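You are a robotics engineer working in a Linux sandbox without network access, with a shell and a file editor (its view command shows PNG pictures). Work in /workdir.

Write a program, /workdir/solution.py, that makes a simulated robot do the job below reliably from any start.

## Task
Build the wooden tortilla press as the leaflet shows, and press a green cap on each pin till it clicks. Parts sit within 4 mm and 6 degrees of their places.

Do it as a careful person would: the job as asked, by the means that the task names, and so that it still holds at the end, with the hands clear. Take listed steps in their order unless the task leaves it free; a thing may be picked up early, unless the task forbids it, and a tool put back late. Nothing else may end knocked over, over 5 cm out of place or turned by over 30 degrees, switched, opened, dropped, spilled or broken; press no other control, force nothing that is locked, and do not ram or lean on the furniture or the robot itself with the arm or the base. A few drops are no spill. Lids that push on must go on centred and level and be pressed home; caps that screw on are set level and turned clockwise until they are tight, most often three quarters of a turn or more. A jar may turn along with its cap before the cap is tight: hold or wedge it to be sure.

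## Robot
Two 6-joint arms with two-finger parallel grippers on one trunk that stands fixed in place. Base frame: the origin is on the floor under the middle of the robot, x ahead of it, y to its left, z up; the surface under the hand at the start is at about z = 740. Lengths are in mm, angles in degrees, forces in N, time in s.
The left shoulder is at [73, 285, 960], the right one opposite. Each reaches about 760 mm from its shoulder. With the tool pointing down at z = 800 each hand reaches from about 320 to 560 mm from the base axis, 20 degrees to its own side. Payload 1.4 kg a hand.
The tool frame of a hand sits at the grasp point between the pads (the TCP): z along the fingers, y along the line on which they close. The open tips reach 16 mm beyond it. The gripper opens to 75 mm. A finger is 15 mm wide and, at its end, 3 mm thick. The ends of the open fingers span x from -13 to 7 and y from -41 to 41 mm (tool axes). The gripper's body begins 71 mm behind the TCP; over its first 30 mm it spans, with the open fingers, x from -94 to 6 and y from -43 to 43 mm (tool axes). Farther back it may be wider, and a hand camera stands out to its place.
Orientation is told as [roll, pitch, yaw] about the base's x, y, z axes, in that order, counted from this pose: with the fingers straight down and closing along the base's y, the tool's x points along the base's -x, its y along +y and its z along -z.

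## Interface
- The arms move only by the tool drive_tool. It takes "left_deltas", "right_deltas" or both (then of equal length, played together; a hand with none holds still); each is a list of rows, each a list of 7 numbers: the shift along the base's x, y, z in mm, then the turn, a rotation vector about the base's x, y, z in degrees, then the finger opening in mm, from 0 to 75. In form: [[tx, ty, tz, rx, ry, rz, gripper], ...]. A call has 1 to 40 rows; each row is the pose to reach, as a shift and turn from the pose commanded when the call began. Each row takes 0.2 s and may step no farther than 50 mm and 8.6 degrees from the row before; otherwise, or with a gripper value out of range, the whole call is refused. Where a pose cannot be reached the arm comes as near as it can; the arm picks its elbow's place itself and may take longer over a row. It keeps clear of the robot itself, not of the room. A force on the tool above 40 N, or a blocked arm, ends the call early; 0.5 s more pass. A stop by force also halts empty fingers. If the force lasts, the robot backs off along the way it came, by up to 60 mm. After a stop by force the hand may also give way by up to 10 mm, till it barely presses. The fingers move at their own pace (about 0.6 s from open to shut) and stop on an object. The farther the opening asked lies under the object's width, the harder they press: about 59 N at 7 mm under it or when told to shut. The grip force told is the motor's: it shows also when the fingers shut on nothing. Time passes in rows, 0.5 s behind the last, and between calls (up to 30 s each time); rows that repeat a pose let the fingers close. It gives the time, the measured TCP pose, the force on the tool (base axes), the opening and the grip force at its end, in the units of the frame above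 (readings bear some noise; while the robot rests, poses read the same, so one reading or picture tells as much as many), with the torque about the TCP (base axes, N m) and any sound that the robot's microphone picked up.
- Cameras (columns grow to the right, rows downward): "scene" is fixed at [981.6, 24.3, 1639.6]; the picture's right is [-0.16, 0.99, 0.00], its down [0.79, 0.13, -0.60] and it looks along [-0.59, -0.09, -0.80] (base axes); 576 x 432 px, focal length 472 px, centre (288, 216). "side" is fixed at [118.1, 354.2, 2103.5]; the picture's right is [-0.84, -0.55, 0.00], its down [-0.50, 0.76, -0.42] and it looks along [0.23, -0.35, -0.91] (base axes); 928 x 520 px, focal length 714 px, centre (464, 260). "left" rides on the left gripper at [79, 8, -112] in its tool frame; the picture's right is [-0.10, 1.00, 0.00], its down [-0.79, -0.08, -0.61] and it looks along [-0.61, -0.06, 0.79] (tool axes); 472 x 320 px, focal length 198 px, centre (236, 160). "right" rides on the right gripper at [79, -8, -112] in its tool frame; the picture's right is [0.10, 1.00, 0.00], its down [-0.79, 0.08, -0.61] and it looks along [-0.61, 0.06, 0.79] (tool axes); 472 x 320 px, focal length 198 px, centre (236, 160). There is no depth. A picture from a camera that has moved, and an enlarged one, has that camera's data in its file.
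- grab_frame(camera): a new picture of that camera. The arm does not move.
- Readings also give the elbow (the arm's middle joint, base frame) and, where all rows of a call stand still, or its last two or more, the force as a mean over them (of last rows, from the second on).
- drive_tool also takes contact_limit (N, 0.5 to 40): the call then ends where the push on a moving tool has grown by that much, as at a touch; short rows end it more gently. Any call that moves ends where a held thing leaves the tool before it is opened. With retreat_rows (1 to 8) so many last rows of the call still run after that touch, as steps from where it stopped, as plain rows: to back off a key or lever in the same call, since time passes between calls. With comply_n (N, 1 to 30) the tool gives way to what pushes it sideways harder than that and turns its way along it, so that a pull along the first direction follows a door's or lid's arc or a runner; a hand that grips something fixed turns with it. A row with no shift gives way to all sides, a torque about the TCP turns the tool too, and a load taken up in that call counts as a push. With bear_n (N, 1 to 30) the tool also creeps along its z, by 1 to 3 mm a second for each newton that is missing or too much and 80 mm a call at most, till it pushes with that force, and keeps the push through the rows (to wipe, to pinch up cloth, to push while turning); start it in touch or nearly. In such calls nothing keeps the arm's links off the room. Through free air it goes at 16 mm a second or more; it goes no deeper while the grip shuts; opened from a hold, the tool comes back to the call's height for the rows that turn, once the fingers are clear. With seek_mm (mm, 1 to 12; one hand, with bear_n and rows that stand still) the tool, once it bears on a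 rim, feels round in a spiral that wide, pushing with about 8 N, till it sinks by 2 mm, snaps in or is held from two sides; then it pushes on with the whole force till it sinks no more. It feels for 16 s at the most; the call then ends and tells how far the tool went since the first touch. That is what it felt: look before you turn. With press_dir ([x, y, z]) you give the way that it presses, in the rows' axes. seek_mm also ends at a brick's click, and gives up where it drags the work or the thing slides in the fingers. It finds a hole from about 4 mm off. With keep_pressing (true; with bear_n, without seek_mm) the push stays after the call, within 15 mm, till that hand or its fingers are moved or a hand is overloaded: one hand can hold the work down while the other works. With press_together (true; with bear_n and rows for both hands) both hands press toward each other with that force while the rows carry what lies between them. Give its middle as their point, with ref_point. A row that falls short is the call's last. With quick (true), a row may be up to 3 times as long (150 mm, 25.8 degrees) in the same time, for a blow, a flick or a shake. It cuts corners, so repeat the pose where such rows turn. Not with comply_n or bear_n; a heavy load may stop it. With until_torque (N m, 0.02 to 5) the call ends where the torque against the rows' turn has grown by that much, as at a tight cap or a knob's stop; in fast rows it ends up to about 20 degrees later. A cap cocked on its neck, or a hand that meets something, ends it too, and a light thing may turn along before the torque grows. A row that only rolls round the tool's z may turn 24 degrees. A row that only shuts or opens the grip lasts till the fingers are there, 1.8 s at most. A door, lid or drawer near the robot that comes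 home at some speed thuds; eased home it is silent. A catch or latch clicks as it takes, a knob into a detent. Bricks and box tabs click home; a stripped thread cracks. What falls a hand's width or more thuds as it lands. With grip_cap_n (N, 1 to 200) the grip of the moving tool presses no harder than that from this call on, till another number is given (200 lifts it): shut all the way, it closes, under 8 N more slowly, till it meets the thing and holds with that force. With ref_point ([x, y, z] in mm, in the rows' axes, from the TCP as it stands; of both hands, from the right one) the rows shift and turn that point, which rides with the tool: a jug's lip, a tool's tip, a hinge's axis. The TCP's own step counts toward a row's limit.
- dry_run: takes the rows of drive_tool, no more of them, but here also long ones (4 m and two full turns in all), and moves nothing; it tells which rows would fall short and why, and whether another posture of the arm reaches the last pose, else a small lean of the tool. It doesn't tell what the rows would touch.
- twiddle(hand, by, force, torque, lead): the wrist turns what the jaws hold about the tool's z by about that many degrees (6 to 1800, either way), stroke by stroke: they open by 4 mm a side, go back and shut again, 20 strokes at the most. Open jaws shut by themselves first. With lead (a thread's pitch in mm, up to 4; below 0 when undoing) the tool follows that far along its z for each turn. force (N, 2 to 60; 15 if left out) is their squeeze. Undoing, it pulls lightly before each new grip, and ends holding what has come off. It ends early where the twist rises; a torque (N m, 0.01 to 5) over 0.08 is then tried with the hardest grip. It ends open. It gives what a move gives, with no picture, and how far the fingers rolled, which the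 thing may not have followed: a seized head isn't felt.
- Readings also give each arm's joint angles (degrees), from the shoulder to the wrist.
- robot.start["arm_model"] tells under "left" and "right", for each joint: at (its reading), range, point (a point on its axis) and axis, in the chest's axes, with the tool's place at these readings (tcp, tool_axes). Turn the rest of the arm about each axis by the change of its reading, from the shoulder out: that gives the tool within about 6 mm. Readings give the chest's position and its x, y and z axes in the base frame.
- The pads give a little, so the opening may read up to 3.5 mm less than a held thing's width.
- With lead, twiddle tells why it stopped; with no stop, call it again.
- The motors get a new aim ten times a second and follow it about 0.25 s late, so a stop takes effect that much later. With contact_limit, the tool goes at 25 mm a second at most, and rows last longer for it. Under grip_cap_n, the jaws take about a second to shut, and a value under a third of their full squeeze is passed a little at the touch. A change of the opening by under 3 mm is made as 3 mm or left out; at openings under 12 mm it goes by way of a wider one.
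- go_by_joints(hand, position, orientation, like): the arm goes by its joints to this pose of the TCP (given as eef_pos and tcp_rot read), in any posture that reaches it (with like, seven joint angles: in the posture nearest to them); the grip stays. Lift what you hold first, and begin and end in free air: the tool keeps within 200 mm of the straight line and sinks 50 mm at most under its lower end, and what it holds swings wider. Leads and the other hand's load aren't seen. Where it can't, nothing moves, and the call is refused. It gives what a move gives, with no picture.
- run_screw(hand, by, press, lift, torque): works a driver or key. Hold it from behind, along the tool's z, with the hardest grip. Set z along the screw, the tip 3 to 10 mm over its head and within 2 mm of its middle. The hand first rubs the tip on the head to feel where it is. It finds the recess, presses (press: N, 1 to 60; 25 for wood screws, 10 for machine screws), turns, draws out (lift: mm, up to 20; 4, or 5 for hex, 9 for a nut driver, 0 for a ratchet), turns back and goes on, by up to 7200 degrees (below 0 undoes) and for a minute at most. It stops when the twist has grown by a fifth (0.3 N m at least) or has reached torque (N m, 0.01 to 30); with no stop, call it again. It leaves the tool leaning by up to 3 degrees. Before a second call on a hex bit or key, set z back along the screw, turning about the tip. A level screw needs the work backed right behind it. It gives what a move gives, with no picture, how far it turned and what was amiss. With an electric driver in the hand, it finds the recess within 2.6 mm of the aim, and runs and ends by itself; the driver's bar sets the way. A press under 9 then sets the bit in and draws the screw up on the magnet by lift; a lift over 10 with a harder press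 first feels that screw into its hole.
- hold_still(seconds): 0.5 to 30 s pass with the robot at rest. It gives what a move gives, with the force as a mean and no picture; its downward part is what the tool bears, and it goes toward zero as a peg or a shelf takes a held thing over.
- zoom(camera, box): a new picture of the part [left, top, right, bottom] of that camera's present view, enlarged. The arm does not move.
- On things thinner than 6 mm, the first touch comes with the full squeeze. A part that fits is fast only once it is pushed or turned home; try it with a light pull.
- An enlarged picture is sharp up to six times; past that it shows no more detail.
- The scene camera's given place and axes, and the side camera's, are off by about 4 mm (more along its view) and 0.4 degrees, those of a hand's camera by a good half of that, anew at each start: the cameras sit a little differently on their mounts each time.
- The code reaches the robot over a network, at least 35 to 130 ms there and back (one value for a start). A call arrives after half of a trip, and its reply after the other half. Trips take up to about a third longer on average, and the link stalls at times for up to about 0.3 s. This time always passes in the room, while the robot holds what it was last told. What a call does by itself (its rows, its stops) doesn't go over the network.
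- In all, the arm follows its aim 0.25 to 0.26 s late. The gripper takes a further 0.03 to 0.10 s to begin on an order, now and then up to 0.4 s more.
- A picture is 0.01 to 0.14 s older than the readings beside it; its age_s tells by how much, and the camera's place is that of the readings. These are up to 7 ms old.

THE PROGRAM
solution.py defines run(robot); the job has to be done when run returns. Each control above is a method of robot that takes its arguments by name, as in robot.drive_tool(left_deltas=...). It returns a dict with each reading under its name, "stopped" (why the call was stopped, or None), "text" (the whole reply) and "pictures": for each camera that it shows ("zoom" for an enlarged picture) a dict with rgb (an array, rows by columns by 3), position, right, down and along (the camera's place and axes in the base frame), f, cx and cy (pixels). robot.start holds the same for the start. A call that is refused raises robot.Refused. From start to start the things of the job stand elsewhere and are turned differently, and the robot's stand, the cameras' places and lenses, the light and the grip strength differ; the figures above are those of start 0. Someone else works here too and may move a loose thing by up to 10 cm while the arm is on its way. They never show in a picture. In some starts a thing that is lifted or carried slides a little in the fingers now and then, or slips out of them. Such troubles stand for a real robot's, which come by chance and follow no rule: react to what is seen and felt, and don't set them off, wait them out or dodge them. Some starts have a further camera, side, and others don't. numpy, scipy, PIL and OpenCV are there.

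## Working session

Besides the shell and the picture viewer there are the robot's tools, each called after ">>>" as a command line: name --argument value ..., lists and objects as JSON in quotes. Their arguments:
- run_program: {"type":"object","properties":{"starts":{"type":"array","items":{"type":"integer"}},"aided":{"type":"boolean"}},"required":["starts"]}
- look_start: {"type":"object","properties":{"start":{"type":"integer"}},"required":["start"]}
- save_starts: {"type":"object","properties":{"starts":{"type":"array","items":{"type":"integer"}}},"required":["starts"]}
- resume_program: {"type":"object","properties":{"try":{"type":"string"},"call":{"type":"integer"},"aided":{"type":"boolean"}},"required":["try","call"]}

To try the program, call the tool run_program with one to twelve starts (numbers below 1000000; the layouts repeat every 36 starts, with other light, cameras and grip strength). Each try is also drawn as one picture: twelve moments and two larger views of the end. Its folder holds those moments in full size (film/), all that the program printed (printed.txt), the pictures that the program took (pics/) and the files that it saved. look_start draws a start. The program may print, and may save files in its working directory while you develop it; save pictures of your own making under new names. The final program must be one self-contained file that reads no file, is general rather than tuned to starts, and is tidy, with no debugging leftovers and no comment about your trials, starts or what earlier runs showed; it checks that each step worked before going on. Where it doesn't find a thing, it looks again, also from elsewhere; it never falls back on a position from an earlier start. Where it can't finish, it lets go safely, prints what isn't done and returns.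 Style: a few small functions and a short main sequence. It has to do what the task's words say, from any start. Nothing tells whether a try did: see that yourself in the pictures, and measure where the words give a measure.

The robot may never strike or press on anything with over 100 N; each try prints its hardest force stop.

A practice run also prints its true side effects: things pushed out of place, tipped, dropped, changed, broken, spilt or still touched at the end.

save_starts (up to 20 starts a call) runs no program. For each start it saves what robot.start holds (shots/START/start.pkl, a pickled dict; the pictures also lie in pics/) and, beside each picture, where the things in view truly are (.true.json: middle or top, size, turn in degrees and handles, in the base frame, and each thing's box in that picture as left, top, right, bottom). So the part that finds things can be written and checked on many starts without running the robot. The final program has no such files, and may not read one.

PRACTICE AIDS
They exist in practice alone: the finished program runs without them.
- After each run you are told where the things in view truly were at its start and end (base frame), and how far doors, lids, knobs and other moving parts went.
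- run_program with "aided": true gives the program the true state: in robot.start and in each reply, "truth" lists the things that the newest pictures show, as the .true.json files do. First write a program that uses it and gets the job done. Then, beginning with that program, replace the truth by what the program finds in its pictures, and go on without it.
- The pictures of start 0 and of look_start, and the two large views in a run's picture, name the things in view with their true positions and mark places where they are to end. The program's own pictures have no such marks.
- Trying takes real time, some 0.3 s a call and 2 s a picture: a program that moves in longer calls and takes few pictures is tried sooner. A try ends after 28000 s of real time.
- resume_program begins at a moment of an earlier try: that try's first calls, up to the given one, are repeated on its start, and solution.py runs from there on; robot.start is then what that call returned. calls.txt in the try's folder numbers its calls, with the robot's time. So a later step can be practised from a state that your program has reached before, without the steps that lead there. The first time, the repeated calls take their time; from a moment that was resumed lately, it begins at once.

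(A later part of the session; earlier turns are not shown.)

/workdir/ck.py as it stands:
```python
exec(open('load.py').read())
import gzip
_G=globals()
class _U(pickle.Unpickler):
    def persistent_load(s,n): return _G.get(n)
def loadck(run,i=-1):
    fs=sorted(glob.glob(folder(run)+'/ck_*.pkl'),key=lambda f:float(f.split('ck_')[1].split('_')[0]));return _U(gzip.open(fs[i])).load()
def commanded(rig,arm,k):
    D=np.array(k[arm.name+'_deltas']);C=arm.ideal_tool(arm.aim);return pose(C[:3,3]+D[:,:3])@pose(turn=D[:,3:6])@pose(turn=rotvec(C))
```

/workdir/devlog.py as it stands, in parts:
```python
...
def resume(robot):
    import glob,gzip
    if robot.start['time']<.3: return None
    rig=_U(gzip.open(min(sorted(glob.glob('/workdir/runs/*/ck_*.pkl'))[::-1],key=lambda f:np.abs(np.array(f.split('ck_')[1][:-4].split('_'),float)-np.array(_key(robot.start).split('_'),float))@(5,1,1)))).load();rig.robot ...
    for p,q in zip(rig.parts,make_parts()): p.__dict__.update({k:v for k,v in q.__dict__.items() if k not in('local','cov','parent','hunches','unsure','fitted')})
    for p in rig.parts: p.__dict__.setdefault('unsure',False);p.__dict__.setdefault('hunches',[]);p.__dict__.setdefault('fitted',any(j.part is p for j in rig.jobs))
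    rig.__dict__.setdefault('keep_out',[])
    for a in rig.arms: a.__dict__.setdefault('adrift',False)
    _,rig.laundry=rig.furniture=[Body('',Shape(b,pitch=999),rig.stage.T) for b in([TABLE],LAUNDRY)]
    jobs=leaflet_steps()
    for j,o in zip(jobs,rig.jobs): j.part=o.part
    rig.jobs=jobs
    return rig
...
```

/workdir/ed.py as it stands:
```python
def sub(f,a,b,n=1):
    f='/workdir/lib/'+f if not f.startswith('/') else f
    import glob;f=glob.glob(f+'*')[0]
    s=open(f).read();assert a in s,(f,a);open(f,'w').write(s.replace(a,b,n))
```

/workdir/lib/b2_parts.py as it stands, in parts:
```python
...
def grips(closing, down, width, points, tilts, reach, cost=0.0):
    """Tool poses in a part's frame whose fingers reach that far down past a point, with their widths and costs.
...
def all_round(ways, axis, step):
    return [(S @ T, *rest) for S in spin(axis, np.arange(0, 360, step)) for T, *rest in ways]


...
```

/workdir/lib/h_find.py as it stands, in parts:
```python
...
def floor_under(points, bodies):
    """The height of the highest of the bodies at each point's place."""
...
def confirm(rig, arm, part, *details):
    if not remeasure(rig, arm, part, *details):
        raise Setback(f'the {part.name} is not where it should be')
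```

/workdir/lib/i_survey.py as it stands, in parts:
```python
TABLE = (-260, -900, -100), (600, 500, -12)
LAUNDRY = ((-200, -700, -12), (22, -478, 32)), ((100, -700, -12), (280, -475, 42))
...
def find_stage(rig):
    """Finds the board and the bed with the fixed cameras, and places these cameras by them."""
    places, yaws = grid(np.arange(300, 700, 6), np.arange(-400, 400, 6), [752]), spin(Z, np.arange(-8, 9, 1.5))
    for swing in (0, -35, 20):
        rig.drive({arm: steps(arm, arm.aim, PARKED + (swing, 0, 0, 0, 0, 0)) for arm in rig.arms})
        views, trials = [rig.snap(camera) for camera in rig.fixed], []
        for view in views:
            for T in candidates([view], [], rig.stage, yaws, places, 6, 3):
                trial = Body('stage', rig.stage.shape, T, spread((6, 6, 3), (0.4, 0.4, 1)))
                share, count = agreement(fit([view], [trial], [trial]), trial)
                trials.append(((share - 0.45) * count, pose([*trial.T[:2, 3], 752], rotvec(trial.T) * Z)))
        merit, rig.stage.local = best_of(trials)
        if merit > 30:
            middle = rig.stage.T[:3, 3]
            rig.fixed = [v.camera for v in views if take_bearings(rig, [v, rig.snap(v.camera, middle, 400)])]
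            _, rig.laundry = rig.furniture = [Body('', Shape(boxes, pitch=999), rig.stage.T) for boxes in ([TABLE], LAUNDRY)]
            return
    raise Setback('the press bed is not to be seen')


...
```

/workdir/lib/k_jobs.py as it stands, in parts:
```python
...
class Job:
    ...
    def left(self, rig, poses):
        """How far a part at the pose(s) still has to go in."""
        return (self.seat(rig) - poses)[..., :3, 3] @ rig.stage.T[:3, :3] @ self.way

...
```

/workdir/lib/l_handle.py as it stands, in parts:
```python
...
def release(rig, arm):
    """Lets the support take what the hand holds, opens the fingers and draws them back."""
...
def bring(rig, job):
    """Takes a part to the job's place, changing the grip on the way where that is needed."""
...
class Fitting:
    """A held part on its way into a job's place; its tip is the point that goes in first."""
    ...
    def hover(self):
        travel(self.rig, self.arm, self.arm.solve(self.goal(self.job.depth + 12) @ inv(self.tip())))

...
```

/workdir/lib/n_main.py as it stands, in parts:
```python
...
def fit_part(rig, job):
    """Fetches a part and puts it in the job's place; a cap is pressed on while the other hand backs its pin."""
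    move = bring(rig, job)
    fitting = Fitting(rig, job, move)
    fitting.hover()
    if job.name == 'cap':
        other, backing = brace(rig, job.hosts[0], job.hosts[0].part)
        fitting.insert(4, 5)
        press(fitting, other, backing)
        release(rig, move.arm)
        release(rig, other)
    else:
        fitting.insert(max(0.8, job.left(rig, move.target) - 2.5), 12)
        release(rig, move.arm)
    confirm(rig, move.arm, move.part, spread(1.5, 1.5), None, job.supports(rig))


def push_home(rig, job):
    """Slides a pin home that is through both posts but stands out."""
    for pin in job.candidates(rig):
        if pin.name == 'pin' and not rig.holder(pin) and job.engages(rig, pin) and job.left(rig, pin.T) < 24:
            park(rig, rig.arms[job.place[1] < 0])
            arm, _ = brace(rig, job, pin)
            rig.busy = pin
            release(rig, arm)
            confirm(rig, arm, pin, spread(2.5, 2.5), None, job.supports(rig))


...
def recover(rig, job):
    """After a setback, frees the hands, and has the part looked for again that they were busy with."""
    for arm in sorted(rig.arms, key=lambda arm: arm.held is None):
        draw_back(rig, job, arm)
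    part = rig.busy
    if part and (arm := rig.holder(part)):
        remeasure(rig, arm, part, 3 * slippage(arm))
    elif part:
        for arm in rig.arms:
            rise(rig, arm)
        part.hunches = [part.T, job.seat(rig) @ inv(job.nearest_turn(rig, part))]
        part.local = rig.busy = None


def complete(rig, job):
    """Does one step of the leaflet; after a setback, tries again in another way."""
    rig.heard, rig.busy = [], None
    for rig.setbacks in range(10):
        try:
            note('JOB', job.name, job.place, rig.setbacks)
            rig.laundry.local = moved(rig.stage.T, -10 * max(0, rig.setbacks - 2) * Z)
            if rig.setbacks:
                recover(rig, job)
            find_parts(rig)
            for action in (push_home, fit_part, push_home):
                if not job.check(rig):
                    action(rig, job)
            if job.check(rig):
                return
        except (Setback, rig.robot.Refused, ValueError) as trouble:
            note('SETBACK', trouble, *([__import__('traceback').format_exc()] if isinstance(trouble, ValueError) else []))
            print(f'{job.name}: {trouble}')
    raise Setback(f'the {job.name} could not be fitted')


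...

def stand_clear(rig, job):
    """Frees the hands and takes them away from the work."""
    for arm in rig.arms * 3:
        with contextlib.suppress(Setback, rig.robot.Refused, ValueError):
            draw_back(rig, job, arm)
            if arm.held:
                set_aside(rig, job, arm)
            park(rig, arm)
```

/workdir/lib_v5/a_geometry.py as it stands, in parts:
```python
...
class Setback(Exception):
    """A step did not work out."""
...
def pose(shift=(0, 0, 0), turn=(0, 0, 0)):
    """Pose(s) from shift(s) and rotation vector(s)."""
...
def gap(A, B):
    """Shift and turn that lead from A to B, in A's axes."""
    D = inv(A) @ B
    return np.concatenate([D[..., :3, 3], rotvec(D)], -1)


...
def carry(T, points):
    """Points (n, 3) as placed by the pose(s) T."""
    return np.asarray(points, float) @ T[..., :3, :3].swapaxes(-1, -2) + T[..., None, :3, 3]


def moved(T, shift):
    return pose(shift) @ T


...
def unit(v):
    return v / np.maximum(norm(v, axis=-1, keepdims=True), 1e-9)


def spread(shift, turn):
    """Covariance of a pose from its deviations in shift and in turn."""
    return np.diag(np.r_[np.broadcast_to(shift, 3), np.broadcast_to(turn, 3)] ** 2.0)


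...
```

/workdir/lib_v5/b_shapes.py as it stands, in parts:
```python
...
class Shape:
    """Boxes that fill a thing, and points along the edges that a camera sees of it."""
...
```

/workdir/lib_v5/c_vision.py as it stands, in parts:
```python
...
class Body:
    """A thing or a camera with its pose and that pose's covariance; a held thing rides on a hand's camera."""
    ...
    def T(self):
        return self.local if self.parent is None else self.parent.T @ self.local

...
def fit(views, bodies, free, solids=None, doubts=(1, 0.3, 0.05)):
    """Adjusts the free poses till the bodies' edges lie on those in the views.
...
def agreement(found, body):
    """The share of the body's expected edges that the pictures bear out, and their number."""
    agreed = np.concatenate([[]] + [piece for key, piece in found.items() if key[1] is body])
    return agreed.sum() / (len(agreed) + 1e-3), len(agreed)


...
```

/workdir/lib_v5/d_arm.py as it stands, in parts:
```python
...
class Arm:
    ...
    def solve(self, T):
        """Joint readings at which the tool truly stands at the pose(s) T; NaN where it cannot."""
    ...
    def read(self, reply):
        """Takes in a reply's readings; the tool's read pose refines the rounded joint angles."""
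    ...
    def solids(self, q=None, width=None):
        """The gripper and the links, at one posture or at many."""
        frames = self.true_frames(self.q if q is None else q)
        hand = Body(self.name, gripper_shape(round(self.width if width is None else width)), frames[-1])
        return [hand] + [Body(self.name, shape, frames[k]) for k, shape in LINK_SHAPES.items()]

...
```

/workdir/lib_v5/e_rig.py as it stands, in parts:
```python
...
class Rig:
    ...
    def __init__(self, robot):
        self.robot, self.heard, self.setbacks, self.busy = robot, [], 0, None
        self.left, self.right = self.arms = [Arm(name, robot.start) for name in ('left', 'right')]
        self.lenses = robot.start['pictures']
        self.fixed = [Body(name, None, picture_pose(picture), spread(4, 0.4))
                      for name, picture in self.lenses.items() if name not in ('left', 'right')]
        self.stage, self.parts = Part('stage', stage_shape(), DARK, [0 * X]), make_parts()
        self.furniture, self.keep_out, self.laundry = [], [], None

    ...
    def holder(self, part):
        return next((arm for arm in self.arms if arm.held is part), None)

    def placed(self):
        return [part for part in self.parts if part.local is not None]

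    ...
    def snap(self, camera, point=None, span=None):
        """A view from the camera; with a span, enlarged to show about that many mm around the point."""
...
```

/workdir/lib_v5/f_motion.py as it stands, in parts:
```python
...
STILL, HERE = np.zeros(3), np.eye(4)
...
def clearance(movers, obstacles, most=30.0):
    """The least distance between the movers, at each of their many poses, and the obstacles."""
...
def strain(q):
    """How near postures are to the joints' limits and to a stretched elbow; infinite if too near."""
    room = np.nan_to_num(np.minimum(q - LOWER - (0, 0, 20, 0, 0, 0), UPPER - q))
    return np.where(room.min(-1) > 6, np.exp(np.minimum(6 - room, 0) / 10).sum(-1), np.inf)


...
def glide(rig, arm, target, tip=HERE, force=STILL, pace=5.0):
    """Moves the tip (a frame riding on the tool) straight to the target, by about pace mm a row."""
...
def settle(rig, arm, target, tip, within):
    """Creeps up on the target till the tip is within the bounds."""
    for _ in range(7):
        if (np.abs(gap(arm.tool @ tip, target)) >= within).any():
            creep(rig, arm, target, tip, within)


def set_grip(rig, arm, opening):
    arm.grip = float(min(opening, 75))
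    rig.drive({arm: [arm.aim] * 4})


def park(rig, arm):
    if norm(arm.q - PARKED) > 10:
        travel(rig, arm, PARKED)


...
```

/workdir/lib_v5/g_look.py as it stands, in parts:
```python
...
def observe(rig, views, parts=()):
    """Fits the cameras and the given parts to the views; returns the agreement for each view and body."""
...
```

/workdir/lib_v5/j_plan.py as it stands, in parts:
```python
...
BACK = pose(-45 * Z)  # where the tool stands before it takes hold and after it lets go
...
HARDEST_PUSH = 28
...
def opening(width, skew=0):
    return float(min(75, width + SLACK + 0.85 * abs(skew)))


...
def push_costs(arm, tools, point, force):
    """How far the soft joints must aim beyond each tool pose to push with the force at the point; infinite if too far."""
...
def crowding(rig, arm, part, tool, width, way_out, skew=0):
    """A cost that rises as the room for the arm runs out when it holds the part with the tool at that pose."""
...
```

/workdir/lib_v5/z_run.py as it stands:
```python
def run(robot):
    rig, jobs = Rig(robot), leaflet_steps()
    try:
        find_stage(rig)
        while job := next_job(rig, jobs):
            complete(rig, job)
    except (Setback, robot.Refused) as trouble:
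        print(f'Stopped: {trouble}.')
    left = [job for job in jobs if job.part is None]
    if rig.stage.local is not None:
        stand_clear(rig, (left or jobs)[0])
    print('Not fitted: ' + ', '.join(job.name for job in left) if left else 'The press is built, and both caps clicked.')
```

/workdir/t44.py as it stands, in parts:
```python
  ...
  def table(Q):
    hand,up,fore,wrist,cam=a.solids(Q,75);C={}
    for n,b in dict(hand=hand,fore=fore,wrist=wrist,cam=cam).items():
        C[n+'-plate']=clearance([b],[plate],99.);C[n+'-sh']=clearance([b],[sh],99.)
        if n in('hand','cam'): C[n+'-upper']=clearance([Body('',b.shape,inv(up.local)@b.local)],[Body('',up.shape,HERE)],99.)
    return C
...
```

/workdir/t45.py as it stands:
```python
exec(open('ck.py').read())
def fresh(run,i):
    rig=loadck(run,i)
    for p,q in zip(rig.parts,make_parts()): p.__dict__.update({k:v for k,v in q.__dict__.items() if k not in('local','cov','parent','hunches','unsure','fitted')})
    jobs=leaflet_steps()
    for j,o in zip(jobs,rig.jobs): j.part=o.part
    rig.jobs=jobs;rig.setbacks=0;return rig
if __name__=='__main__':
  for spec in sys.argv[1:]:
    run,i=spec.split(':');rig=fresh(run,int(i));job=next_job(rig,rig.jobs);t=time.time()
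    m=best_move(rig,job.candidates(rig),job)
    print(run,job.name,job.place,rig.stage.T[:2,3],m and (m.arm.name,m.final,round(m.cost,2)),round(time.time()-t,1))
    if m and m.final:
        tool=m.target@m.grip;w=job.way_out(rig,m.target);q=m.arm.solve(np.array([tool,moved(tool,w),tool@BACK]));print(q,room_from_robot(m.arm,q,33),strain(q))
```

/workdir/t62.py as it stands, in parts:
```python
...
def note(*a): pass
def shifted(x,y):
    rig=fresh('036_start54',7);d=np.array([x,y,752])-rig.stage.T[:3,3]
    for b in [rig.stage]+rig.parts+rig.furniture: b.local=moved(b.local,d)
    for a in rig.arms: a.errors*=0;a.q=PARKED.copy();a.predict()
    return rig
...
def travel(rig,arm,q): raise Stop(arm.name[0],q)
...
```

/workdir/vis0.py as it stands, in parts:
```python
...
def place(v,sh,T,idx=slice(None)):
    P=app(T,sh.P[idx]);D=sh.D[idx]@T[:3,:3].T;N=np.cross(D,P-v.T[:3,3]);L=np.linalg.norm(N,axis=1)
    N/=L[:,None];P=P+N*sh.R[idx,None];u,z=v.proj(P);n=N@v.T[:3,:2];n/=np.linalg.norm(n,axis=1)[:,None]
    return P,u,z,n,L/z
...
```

```bash
cd /workdir && cp -r lib lib_v6 && cat t62.py t63.py && python3 - <<'E'
import json,glob,os
out=[]
for d in sorted(glob.glob('shots/*'),key=lambda d:int(os.path.basename(d))):
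    f=glob.glob(d+'/pics/*scene*.true.json')
    if not f: continue
    j=json.load(open(f[0]))
    th=j if isinstance(j,list) else j.get('things',j)
    if isinstance(th,dict): th=[dict(v,name=k) for k,v in th.items()]
    for t in th:
        if 'bed' in t['name']: out.append((int(os.path.basename(d)),{k:t[k] for k in t if k in('middle','top','turn')}))
for o in out: print(o)
E
```

```text
exec(open('t45.py').read().split("if __name__")[0])
def note(*a): pass
def shifted(x,y):
    rig=fresh('036_start54',7);d=np.array([x,y,752])-rig.stage.T[:3,3]
    for b in [rig.stage]+rig.parts+rig.furniture: b.local=moved(b.local,d)
    for a in rig.arms: a.errors*=0;a.q=PARKED.copy();a.predict()
    return rig
class Stop(Exception): pass
def travel(rig,arm,q): raise Stop(arm.name[0],q)
if __name__=='__main__':
 for x in (442,492,542):
  for y in (-195,-145,-95,105,155,205,255,305):
    out=[]
    for k in (-2,-1):
        rig=shifted(x,y);job=rig.jobs[k];m=best_move(rig,job.candidates(rig),job)
        seats=job.seats(rig);cap=job.candidates(rig)[0];arm=rig.arms[int(job.place[1]<0)];tools=seats[:,None]@cap.grips
        c=push_costs(arm,tools,seats[0,:3,3],HARDEST_PUSH*job.way)+strain(arm.solve(tools))
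        try: brace(rig,job.hosts[0],job.hosts[0].part)
        except Stop as s: out.append(f'plan {m and round(m.cost,1)} brace ok')
        except Setback: out.append(f'plan {m and round(m.cost,1)} BRACE NONE')
    print(x,y,out,flush=True)
exec(open('t62.py').read().rsplit('if __name__',1)[0])
def best(x,y,ways,step):
    rig=shifted(x,y);pin=rig.jobs[5].part;arm=rig.right
    way, holds = rig.stage.T[:3, 0], np.array([grip for grip, _, _ in all_round(ways, X, step)])
    tools = pin.T @ holds
    pc=push_costs(arm, tools, pin.T[:3, 3], HARDEST_PUSH * way);s1=strain(arm.solve(tools));s2=strain(arm.solve(tools @ BACK));costs=pc+s1+s2;out=[]
    for k in np.argsort(costs)[:np.isfinite(costs).sum()]:
        c=crowding(rig, arm, pin, tools[k], 20, STILL)
        if c<1.6: out.append((round(c,2),round(costs[k],1),tools[k][:3,2].round(2).tolist(),round(arm.solve(tools[k])[2])))
    print(x,y,np.isfinite(s1).sum(),np.isfinite(costs).sum(),[tuple(map(str,o)) for o in sorted(out)[:2]])
for y in (205,220,235,250):
    best(442,y,grips(Y, X, 20, [-44 * X], range(-50, 51, 10), 12) + grips(Y, -Z, 20, [-41 * X], range(-40, 41, 10), 5),10)
    best(442,y,grips(Y, -Z, 20, [-41 * X], range(-50, 51, 5), 3),5)
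(0, {})
(1, {})
(2, {})
(3, {})
(4, {})
(5, {})
(6, {})
(7, {})
(8, {})
(9, {})
(10, {})
(11, {})
(12, {})
(13, {})
(14, {})
(15, {})
(16, {})
(17, {})
(36, {})
(37, {})
(39, {})
(41, {})
(73, {})
(1085, {})
```

```bash
cd /workdir && ls runs | tail -20; ls runs/036_start54 | head -30; cat ed.py nn.sh
```

```text
031_start20
031_start21
031_start22
031_start23
031_start24
031_start25
032_start21
033_start21
034_start21
035_start20
036_start54
036_start55
036_start57
036_start58
036_start59
036_start61
037_start54
038_start54
039_start54
040_start54
calls.txt
ck_125.5_442.4_293.3.pkl
ck_155.4_451.1_292.7.pkl
ck_191.5_407.2_292.2.pkl
ck_317.5_409.0_294.5.pkl
ck_354.6_443.2_294.3.pkl
ck_407.8_372.8_293.6.pkl
ck_473.1_443.5_293.2.pkl
ck_531.5_292.4_379.3.pkl
film
film.png
log.pkl
notes.txt
pics
printed.txt
solution.py
def sub(f,a,b,n=1):
    f='/workdir/lib/'+f if not f.startswith('/') else f
    import glob;f=glob.glob(f+'*')[0]
    s=open(f).read();assert a in s,(f,a);open(f,'w').write(s.replace(a,b,n))
#!/bin/bash
# usage: nn.sh run from to  -> notes between call numbers
awk -v a=$2 -v b=$3 '$1+0>=a && $1+0<=b' runs/$1/notes.txt | sed -E 's/ +/ /g' | cut -c1-${4:-170}
```

```bash
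cd /workdir && cat t45.py | head -30; python3 - <<'E'
import pickle,glob
seen={}
for d in sorted(glob.glob('runs/*')):
    n=int(d.split('start')[1])%36
    try: s=pickle.load(open(d+'/log.pkl','rb'))
    except Exception as e: continue
    t=s.get('truth')
    if not t or n in seen: continue
    for th in t:
        if 'bed' in th['name']: seen[n]=th
for n in sorted(seen): print(n,{k:v for k,v in seen[n].items() if k not in('box','name','boxes')})
E
```

```text
exec(open('ck.py').read())
def fresh(run,i):
    rig=loadck(run,i)
    for p,q in zip(rig.parts,make_parts()): p.__dict__.update({k:v for k,v in q.__dict__.items() if k not in('local','cov','parent','hunches','unsure','fitted')})
    jobs=leaflet_steps()
    for j,o in zip(jobs,rig.jobs): j.part=o.part
    rig.jobs=jobs;rig.setbacks=0;return rig
if __name__=='__main__':
  for spec in sys.argv[1:]:
    run,i=spec.split(':');rig=fresh(run,int(i));job=next_job(rig,rig.jobs);t=time.time()
    m=best_move(rig,job.candidates(rig),job)
    print(run,job.name,job.place,rig.stage.T[:2,3],m and (m.arm.name,m.final,round(m.cost,2)),round(time.time()-t,1))
    if m and m.final:
        tool=m.target@m.grip;w=job.way_out(rig,m.target);q=m.arm.solve(np.array([tool,moved(tool,w),tool@BACK]));print(q,room_from_robot(m.arm,q,33),strain(q))Traceback (most recent call last):
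  File "<stdin>", line 7, in <module>
AttributeError: 'list' object has no attribute 'get'
```

>>> look_start --start 54

```text
time: 0.0
left_eef_pos: [279.1, 393.3, 975.1]
left_tcp_rot: [0.7, 0.1, 0.4]
left_force: [-0.5, 0.9, 0.1]
left_moment: [0.01, -0.02, 0.02]
left_width: 75.0
left_finger_force: 0.2
left_joint angles: [-19.3, 1.4, 0.0, 104.3, 74.2, 90.7, -18.8]
left_elbow: [84.9, 308.9, 1223.9]
right_eef_pos: [270.4, -4.1, 976.0]
right_tcp_rot: [0.2, 0.1, 1.0]
right_force: [0.4, -0.6, 0.0]
right_moment: [0.06, -0.02, 0.0]
right_width: 75.0
right_finger_force: 0.0
right_joint angles: [49.3, 26.8, 0.0, 72.2, 80.9, 89.8, 48.3]
right_elbow: [150.9, -194.0, 1196.2]
chest position: [0.1, -0.2, 960.0]
chest axes: [[1.0, -0.0004, 0.0], [0.0004, 1.0, 0.0], [0.0, 0.0, 1.0]]
pictures: runs/041_start54/pics/000_scene.png, runs/041_start54/pics/000_right.png, runs/041_start54/pics/000_left.png, runs/041_start54/pics/000_side.png
```

View /workdir/runs/041_start54/pics/000_side.png

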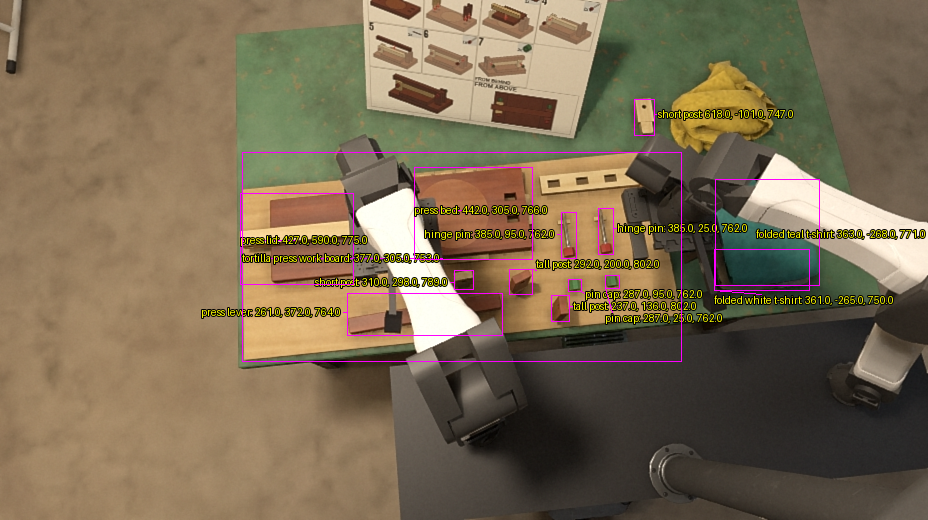

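```bash
cd /workdir && cat logtools.py | head -20; cat t31.py | head -20; python3 - <<'E'
import pickle,glob
exec(open('logtools.py').read())
E
```

```text
import pickle,cv2,glob,os,numpy as np
def folder(run): return (glob.glob(f'runs/{run}') or sorted(glob.glob(f'runs/{run}*')))[-1]
def _unpack(d):
    d=dict(d)
    if d.get('pictures'): d['pictures']={k:dict(p,rgb=cv2.imread(p['file'])[...,::-1].copy()) for k,p in d['pictures'].items()}
    return d
def readlog(run):
    D=folder(run);f=open(D+'/log.pkl','rb');start=pickle.load(f);L=[]
    while True:
        try: n,k,r=pickle.load(f)
        except (EOFError,pickle.UnpicklingError): break
        L.append((n,k,r))
    files=sorted(glob.glob(D+'/pics/*.png'),key=lambda f:-int(os.path.basename(f).split('_')[0]))
    first=[f for f in files if os.path.basename(f).startswith('000')];files=[f for f in files if f not in first]
    for k,p in (start.get('pictures') or {}).items(): p['file']=f'{D}/pics/000_{k}.png'
    for n,k,r in L:
        if not isinstance(r,str):
            for k,p in (r.get('pictures') or {}).items(): p['file']=files.pop() if files else None
    return _unpack(start),L
class EndOfLog(BaseException): pass
exec(open('ck.py').read())
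run=sys.argv[1];S,L=readlog(run);names=sys.argv[4].split(',');last=None
for i in range(int(sys.argv[2]),int(sys.argv[3]),int(sys.argv[5]) if len(sys.argv)>5 else 1):
    r=L[i-1][2]
    if isinstance(r,str) or not r.get('truth'): continue
    th=r['truth'];th=th['things'] if isinstance(th,dict) else th
    s=' | '.join(f"{t['name'][-5:]} {t['centre']} y{t['yaw']} t{t['tilt']}" for t in th if any(n in t['name'] for n in names))
    if s!=last and s: print(i,s)
    last=s or last
```

```bash
cd /workdir && python3 - <<'E'
import pickle,glob
seen={}
for d in sorted(glob.glob('runs/*')):
    n=int(d.split('start')[1])%36
    try: s=pickle.load(open(d+'/log.pkl','rb'))
    except Exception as e: continue
    if not isinstance(s,dict): continue
    t=s.get('truth')
    if not t or n in seen: continue
    t=t['things'] if isinstance(t,dict) else t
    for th in t:
        if 'bed' in th['name']: seen[n]=th['centre'][:2],th['yaw']
for n in sorted(seen): print(n,seen[n],end='; ')
E
```

```text
0 ([542.0, -95.0], -90.0); 1 ([492.0, 55.0], -90.0); 2 ([492.0, -45.0], -90.0); 3 ([542.0, -95.0], -90.0); 4 ([492.0, 155.0], -90.0); 5 ([542.0, 5.0], -90.0); 6 ([442.0, -45.0], -90.0); 7 ([542.0, 55.0], -90.0); 8 ([492.0, -45.0], -90.0); 9 ([442.0, 205.0], -90.0); 10 ([442.0, 5.0], -90.0); 11 ([542.0, -95.0], -90.0); 12 ([492.0, -45.0], -90.0); 13 ([492.0, 155.0], -90.0); 14 ([492.0, -45.0], -90.0); 15 ([492.0, -45.0], -90.0); 16 ([492.0, 55.0], -90.0); 17 ([542.0, 5.0], -90.0); 18 ([442.0, 305.0], -90.0); 19 ([492.0, 55.0], -90.0); 20 ([542.0, -45.0], -90.0); 21 ([442.0, 55.0], -90.0); 22 ([542.0, 5.0], -90.0); 23 ([442.0, 5.0], -90.0); 24 ([492.0, -145.0], -90.0); 25 ([442.0, 105.0], -90.0); 
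```

```bash
cd /workdir && cat > lib/m_cap.py <<'E'
# ---------------------------------------------------------------- pushing hard

HEAD_GRIPS = all_round(grips(Y, X, 20, [-44 * X], range(-50, 51, 10), 12) + grips(Y, -Z, 20, [-41 * X], range(-40, 41, 10), 5), X, 10)
RACK_GRIPS = grips(X, -Z, 44, np.outer((-55, 0, 55), Y), range(-60, 61, 10), 9)
NEARER = np.array([-30, -70, 0])  # where the board goes when the right arm cannot reach the far pin


def firm_holds(rig, arm, part, ways, force):
    """Those ways to grip a part for which the arm has room and reach; first come the best for a push with the force."""
    holds, width = np.array([way[0] for way in ways]), ways[0][1]
    tools = part.T @ holds
    costs = push_costs(arm, tools, part.T[:3, 3], force) + strain(arm.solve(tools)) + strain(arm.solve(tools @ BACK))
    for k in np.argsort(costs)[:np.isfinite(costs).sum()]:
        if crowding(rig, arm, part, tools[k], width, STILL) < 0.7 + 0.3 * rig.setbacks:
            yield holds[k]


def pin_holds(rig, arm, pin):
    return firm_holds(rig, arm, pin, HEAD_GRIPS, HARDEST_PUSH * rig.stage.T[:3, 0])


def take_hold(rig, arm, tool, width):
    """Eases the open fingers round a thing that must not be disturbed, and shuts them."""
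    glide(rig, arm, tool @ pose(-18 * Z))
    settle(rig, arm, tool @ pose(-18 * Z), HERE, (1.5, 1.5, 2, 2, 2, 2))
    glide(rig, arm, tool, pace=3)
    settle(rig, arm, tool, HERE, (1.5, 1, 1.5, 2, 2, 2))
    set_grip(rig, arm, 0)
    note('  width', arm.width, gap(tool, arm.tool))
    if abs(arm.width - width) > 4:
        raise Setback('the fingers missed their hold')


def follow_board(rig, guess):
    """Measures where the board has got to, by about that shift; what stands on it has come along."""
    stage, before = rig.stage, rig.stage.T
    riders = [part for part in rig.placed() if not rig.holder(part) and floor_under(part.T[None, :3, 3], [stage])[0] > 0]
    stage.local, stage.cov = moved(before, guess), spread((4, 4, 0.01), (0.01, 0.01, 1))
    found = fit([rig.snap(camera, stage.T[:3, 3], 600) for camera in rig.fixed], [stage], [stage], [stage] + rig.placed())
    note('  board', gap(rig.table.T, stage.T), guess, agreement(found, stage))
    for part in riders:
        part.local = stage.T @ inv(before) @ part.T


def slide_board(rig, shift):
    """Takes the work board by its rack, and slides it till it lies that far from where it was at first."""
    arm, stage, rack = rig.right, rig.stage, Body('rack', None, pose((45, -280, 13.8)))
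    rack.parent, goal = stage, carry(rig.table.T, [shift])[0]
    if norm(goal - stage.T[:3, 3]) < 25:
        return
    way, force = unit(goal - stage.T[:3, 3]), 10
    if (hold := next(firm_holds(rig, arm, rack, RACK_GRIPS, HARDEST_PUSH * way), None)) is None:
        raise Setback('no way to take the board')
    park(rig, rig.left)
    arm.grip = opening(44)
    travel(rig, arm, arm.solve(rack.T @ hold @ BACK))
    observe(rig, [rig.snap(arm.camera), rig.snap(arm.camera, rack.T[:3, 3], 250)])
    take_hold(rig, arm, rack.T @ hold, 35)
    try:
        while (left := (goal - stage.T[:3, 3]) @ way) > 5 and force < 40:
            before = arm.tool
            glide(rig, arm, moved(rack.T @ hold, min(left, 10) * way), force=force * way, pace=2)
            follow_board(rig, (arm.tool - before)[:3, 3] @ way * way)
            note('  slide', force, left, gap(rack.T @ hold, arm.tool))
            force += 2 * (left - (goal - stage.T[:3, 3]) @ way < 3)
    finally:
        release(rig, arm)
        follow_board(rig, STILL)


def brace(rig, job, pin, arms):
    """Takes the job's pin by its head from the front, and slides it home; returns the arm, and the pin's pose in it."""
    for arm, hold in ((arm, hold) for arm in arms for hold in pin_holds(rig, arm, pin)):
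        postures = arm.solve(pin.T @ hold @ np.array([HERE, BACK]))
        if clearance(arm.solids(postures, opening(20)), rig.other(arm).solids()).min() > 25:
            break
    else:
        raise Setback('no way to back the pin')
    arm.grip = opening(20)
    note('brace', arm.name, (pin.T @ hold)[:3, 2], (pin.T @ hold)[:3, 1], postures[0])
    travel(rig, arm, postures[1])
    confirm(rig, arm, pin, spread(1.5, 1.5))
    take_hold(rig, arm, pin.T @ hold, 20)
    tip = inv(arm.tool) @ pin.T
    glide(rig, arm, moved(pin.T, rig.stage.T[:3, 0] * (3 + job.left(rig, pin.T))), tip, pace=2)
    pin.local = arm.tool @ tip
    return arm, tip


E
sed -n '/^def press/,$p' lib_v6/m_cap.py >> lib/m_cap.py
python3 - <<'E'
from ed import sub
sub('n_m', """    move = bring(rig, job)
    fitting = Fitting(rig, job, move)
    fitting.hover()
    if job.name == 'cap':
        other, backing = brace(rig, job.hosts[0], job.hosts[0].part)
""", """    if job.name == 'cap' and job.place[1] > 0 and next(pin_holds(rig, rig.right, job.hosts[0].part), None) is None:
        slide_board(rig, NEARER)
    move = bring(rig, job)
    fitting = Fitting(rig, job, move)
    fitting.hover()
    if job.name == 'cap':
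        other, backing = brace(rig, job.hosts[0], job.hosts[0].part, [rig.other(move.arm)])
""")
sub('n_m', """            park(rig, rig.arms[job.place[1] < 0])
            arm, _ = brace(rig, job, pin)
""", """            for arm in rig.arms:
                park(rig, arm)
            arm, _ = brace(rig, job, pin, rig.arms[::-1] if job.place[1] > 0 else rig.arms)
""")
sub('n_m', "moved(rig.stage.T, -10 * max", "moved(rig.table.T, -10 * max")
s=open('lib/n_main.py').read().rstrip('\n')+'''


def tidy_up(rig, job):
    """Slides the board back, if it has been moved, and leaves the hands clear."""
    for rig.setbacks in range(4):
        stand_clear(rig, job)
        with contextlib.suppress(Setback, rig.robot.Refused, ValueError):
            slide_board(rig, STILL)
    stand_clear(rig, job)


'''
open('lib/n_main.py','w').write(s)
sub('i_s', "_, rig.laundry = rig.furniture", "rig.table, rig.laundry = rig.furniture")
sub('e_r', "self.furniture, self.keep_out, self.laundry = [], [], None", "self.furniture, self.keep_out, self.table, self.laundry = [], [], None, None")
sub('z_r', "        stand_clear(rig, (left", "        tidy_up(rig, (left")
sub('/workdir/xe.py', "stand_clear(", "tidy_up(")
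sub('/workdir/devlog.py', "_,rig.laundry=rig.furniture=[Body('',Shape(b,pitch=999),rig.stage.T) for b in([TABLE],LAUNDRY)]", "rig.table,rig.laundry=rig.furniture=[Body('',Shape(b,pitch=999),rig.furniture[0].T) for b in([TABLE],LAUNDRY)]")
sub('/workdir/t45.py', "rig.jobs=jobs;", "rig.jobs=jobs;rig.table=rig.furniture[0];")
E
./build.sh xe.py devlog.py
cat > t64.py <<'E'
exec(open('t62.py').read().rsplit('if __name__',1)[0])
for x in (442,492,542):
  for y in (105,155,205,255,305):
    rig=shifted(x,y);pin=rig.jobs[5].part;t=time.time()
    a=next(pin_holds(rig,rig.right,pin),None) is not None;t=time.time()-t
    rack=Body('rack',None,rig.stage.T@pose((45,-280,13.8)))
    h=next(firm_holds(rig,rig.right,rack,RACK_GRIPS,28*unit(NEARER)),None)
    rig=shifted(x+NEARER[0],y+NEARER[1]);pin=rig.jobs[5].part
    b=next(pin_holds(rig,rig.right,pin),None) is not None
    rack2=Body('rack',None,rig.stage.T@pose((45,-280,13.8)))
    h2=next(firm_holds(rig,rig.right,rack2,RACK_GRIPS,-28*unit(NEARER)),None)
    print(x,y,a,b,round(t,1),None if h is None else (h[:3,3].round(),h[:3,2].round(2),h[:3,0].round(2)),None if h2 is None else (h2[:3,3].round(),h2[:3,2].round(2)),flush=True)
E
python3 t64.py
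```

```text
1917 solution.py
442 105 True True 0.2 (array([ -0., -56.,  10.]), array([ 0.  ,  0.5 , -0.87]), array([-0.  ,  0.87,  0.5 ])) (array([ -0., -56.,  10.]), array([ 0.  ,  0.5 , -0.87]))
442 155 True True 0.2 (array([ -0., -56.,  10.]), array([ 0.  ,  0.5 , -0.87]), array([-0.  ,  0.87,  0.5 ])) (array([ -0., -56.,  10.]), array([ 0.  ,  0.5 , -0.87]))
442 205 True True 0.6 (array([  0., -63.,   7.]), array([-0.  ,  0.77, -0.64]), array([-0.  , -0.64, -0.77])) (array([ -0., -56.,  10.]), array([ 0.  ,  0.5 , -0.87]))
442 255 False True 0.3 (array([  0., -63.,   7.]), array([-0.  ,  0.77, -0.64]), array([-0.  , -0.64, -0.77])) (array([ -0., -56.,  10.]), array([ 0.  ,  0.5 , -0.87]))
442 305 False True 0.0 (array([  0., -63.,   7.]), array([-0.  ,  0.77, -0.64]), array([-0.  , -0.64, -0.77])) (array([  0., -63.,   7.]), array([-0.  ,  0.77, -0.64]))
492 105 True True 0.4 (array([ -0., -56.,  10.]), array([ 0.  ,  0.5 , -0.87]), array([-0.  ,  0.87,  0.5 ])) (array([-0., -1., 10.]), array([ 0.  ,  0.5 , -0.87]))
492 155 True True 0.2 (array([ -0., -56.,  10.]), array([ 0.  ,  0.5 , -0.87]), array([-0.  ,  0.87,  0.5 ])) (array([ -0., -56.,  10.]), array([ 0.  ,  0.5 , -0.87]))
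492 205 False True 0.6 (array([  0., -63.,   7.]), array([-0.  ,  0.77, -0.64]), array([-0.  , -0.64, -0.77])) (array([ -0., -56.,  10.]), array([ 0.  ,  0.5 , -0.87]))
492 255 False True 0.0 (array([  0., -63.,   7.]), array([-0.  ,  0.77, -0.64]), array([-0.  , -0.64, -0.77])) (array([ -0., -56.,  10.]), array([ 0.  ,  0.5 , -0.87]))
492 305 False False 0.0 (array([  0., -63.,   7.]), array([-0.  ,  0.77, -0.64]), array([-0.  , -0.64, -0.77])) (array([  0., -63.,   7.]), array([-0.  ,  0.77, -0.64]))
542 105 True True 0.4 (array([-0., 54., 10.]), array([ 0.  ,  0.5 , -0.87]), array([-0.  ,  0.87,  0.5 ])) (array([-0., 54., 10.]), array([ 0.  ,  0.5 , -0.87]))
542 155 False True 0.8 (array([ 0., -8.,  7.]), array([-0.  ,  0.77, -0.64]), array([-0.  , -0.64, -0.77])) (array([-0., -1., 10.]), array([ 0.  ,  0.5 , -0.87]))
542 205 False True 0.2 (array([ 0., -8.,  7.]), array([-0.  ,  0.77, -0.64]), array([-0.  , -0.64, -0.77])) (array([ -0., -56.,  10.]), array([ 0.  ,  0.5 , -0.87]))
542 255 False False 0.0 (array([  0., -63.,   7.]), array([-0.  ,  0.77, -0.64]), array([-0.  , -0.64, -0.77])) (array([ -0., -56.,  10.]), array([ 0.  ,  0.5 , -0.87]))
542 305 False False 0.0 (array([  0., -63.,   7.]), array([-0.  ,  0.77, -0.64]), array([-0.  , -0.64, -0.77])) (array([  0., -63.,   7.]), array([-0.  ,  0.77, -0.64]))
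```

>>> resume_program --try "036_start54" --call 431 --aided true

```text
start 54: the program ran to its end; ended at 752 s after 197 calls; force stops 0; side effects: child pile was pushed out of place; tp cap0 is still touched; picture: runs/042_start54/film.png
truly, at the start (base frame, mm): short post middle [618.0, -101.0, 747.0], turned 87.0 degrees; short post middle [310.0, 298.0, 789.0], turned 95.0 degrees; tall post middle [237.0, 136.0, 802.0], turned 178.0 degrees; tall post middle [292.0, 200.0, 802.0], turned -69.0 degrees; press lid middle [427.0, 590.0, 775.0], turned -90.0 degrees; press lever middle [261.0, 372.0, 764.0], turned 94.0 degrees; hinge pin middle [385.0, 95.0, 762.0], turned -90.0 degrees; hinge pin middle [385.0, 25.0, 762.0], turned -90.0 degrees; pin cap middle [287.0, 95.0, 762.0], turned -90.0 degrees; pin cap middle [287.0, 25.0, 762.0], turned -90.0 degrees; tortilla press work board middle [377.0, 305.0, 753.0], turned -90.0 degrees; press bed middle [442.0, 305.0, 766.0], turned -90.0 degrees; folded teal t-shirt middle [363.0, -268.0, 771.0], turned -89.0 degrees; folded white t-shirt middle [361.0, -265.0, 750.0], turned -91.0 degrees
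truly, at the end (base frame, mm): short post middle [414.0, 426.0, 793.0], turned 89.0 degrees; short post middle [458.0, 425.0, 794.0], turned 89.0 degrees; tall post middle [412.0, 202.0, 806.0], turned -91.0 degrees; tall post middle [456.0, 201.0, 806.0], turned -91.0 degrees; press lid middle [436.0, 337.0, 803.0], turned -91.0 degrees; press lever middle [437.0, 325.0, 838.0], turned -91.0 degrees; hinge pin middle [432.0, 202.0, 838.0], turned -90.0 degrees; hinge pin middle [435.0, 426.0, 812.0], turned -91.0 degrees; pin cap middle [292.0, 407.0, 1026.0], turned -64.0 degrees; pin cap middle [272.0, 36.0, 762.0], turned -91.0 degrees; folded teal t-shirt middle [289.0, -302.0, 771.0], turned -102.0 degrees; tortilla press work board middle [369.0, 314.0, 753.0], turned -91.0 degrees; press bed middle [434.0, 313.0, 766.0], turned -91.0 degrees; folded white t-shirt middle [358.0, -267.0, 750.0], turned -92.0 degrees; yellow t-shirt middle [610.0, -251.0, 768.0], its own corners (two of the hem, then the upper outer ends) [[547.0, -233.0, 742.0], [576.0, -320.0, 742.0], [606.0, -347.0, 741.0], [566.0, -169.0, 741.0]], the middle of its top edge [710.0, -272.0, 742.0], 20% lying open
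cap: no way to back the pin
cap: no way to back the pin
cap: no way to back the pin
cap: no way to back the pin
cap: no way to back the pin
cap: no way to back the pin
cap: no way to back the pin
cap: no way to take the cap
cap: no way to take the cap
cap: no way to take the cap
GAVE UP the cap could not be fitted
```

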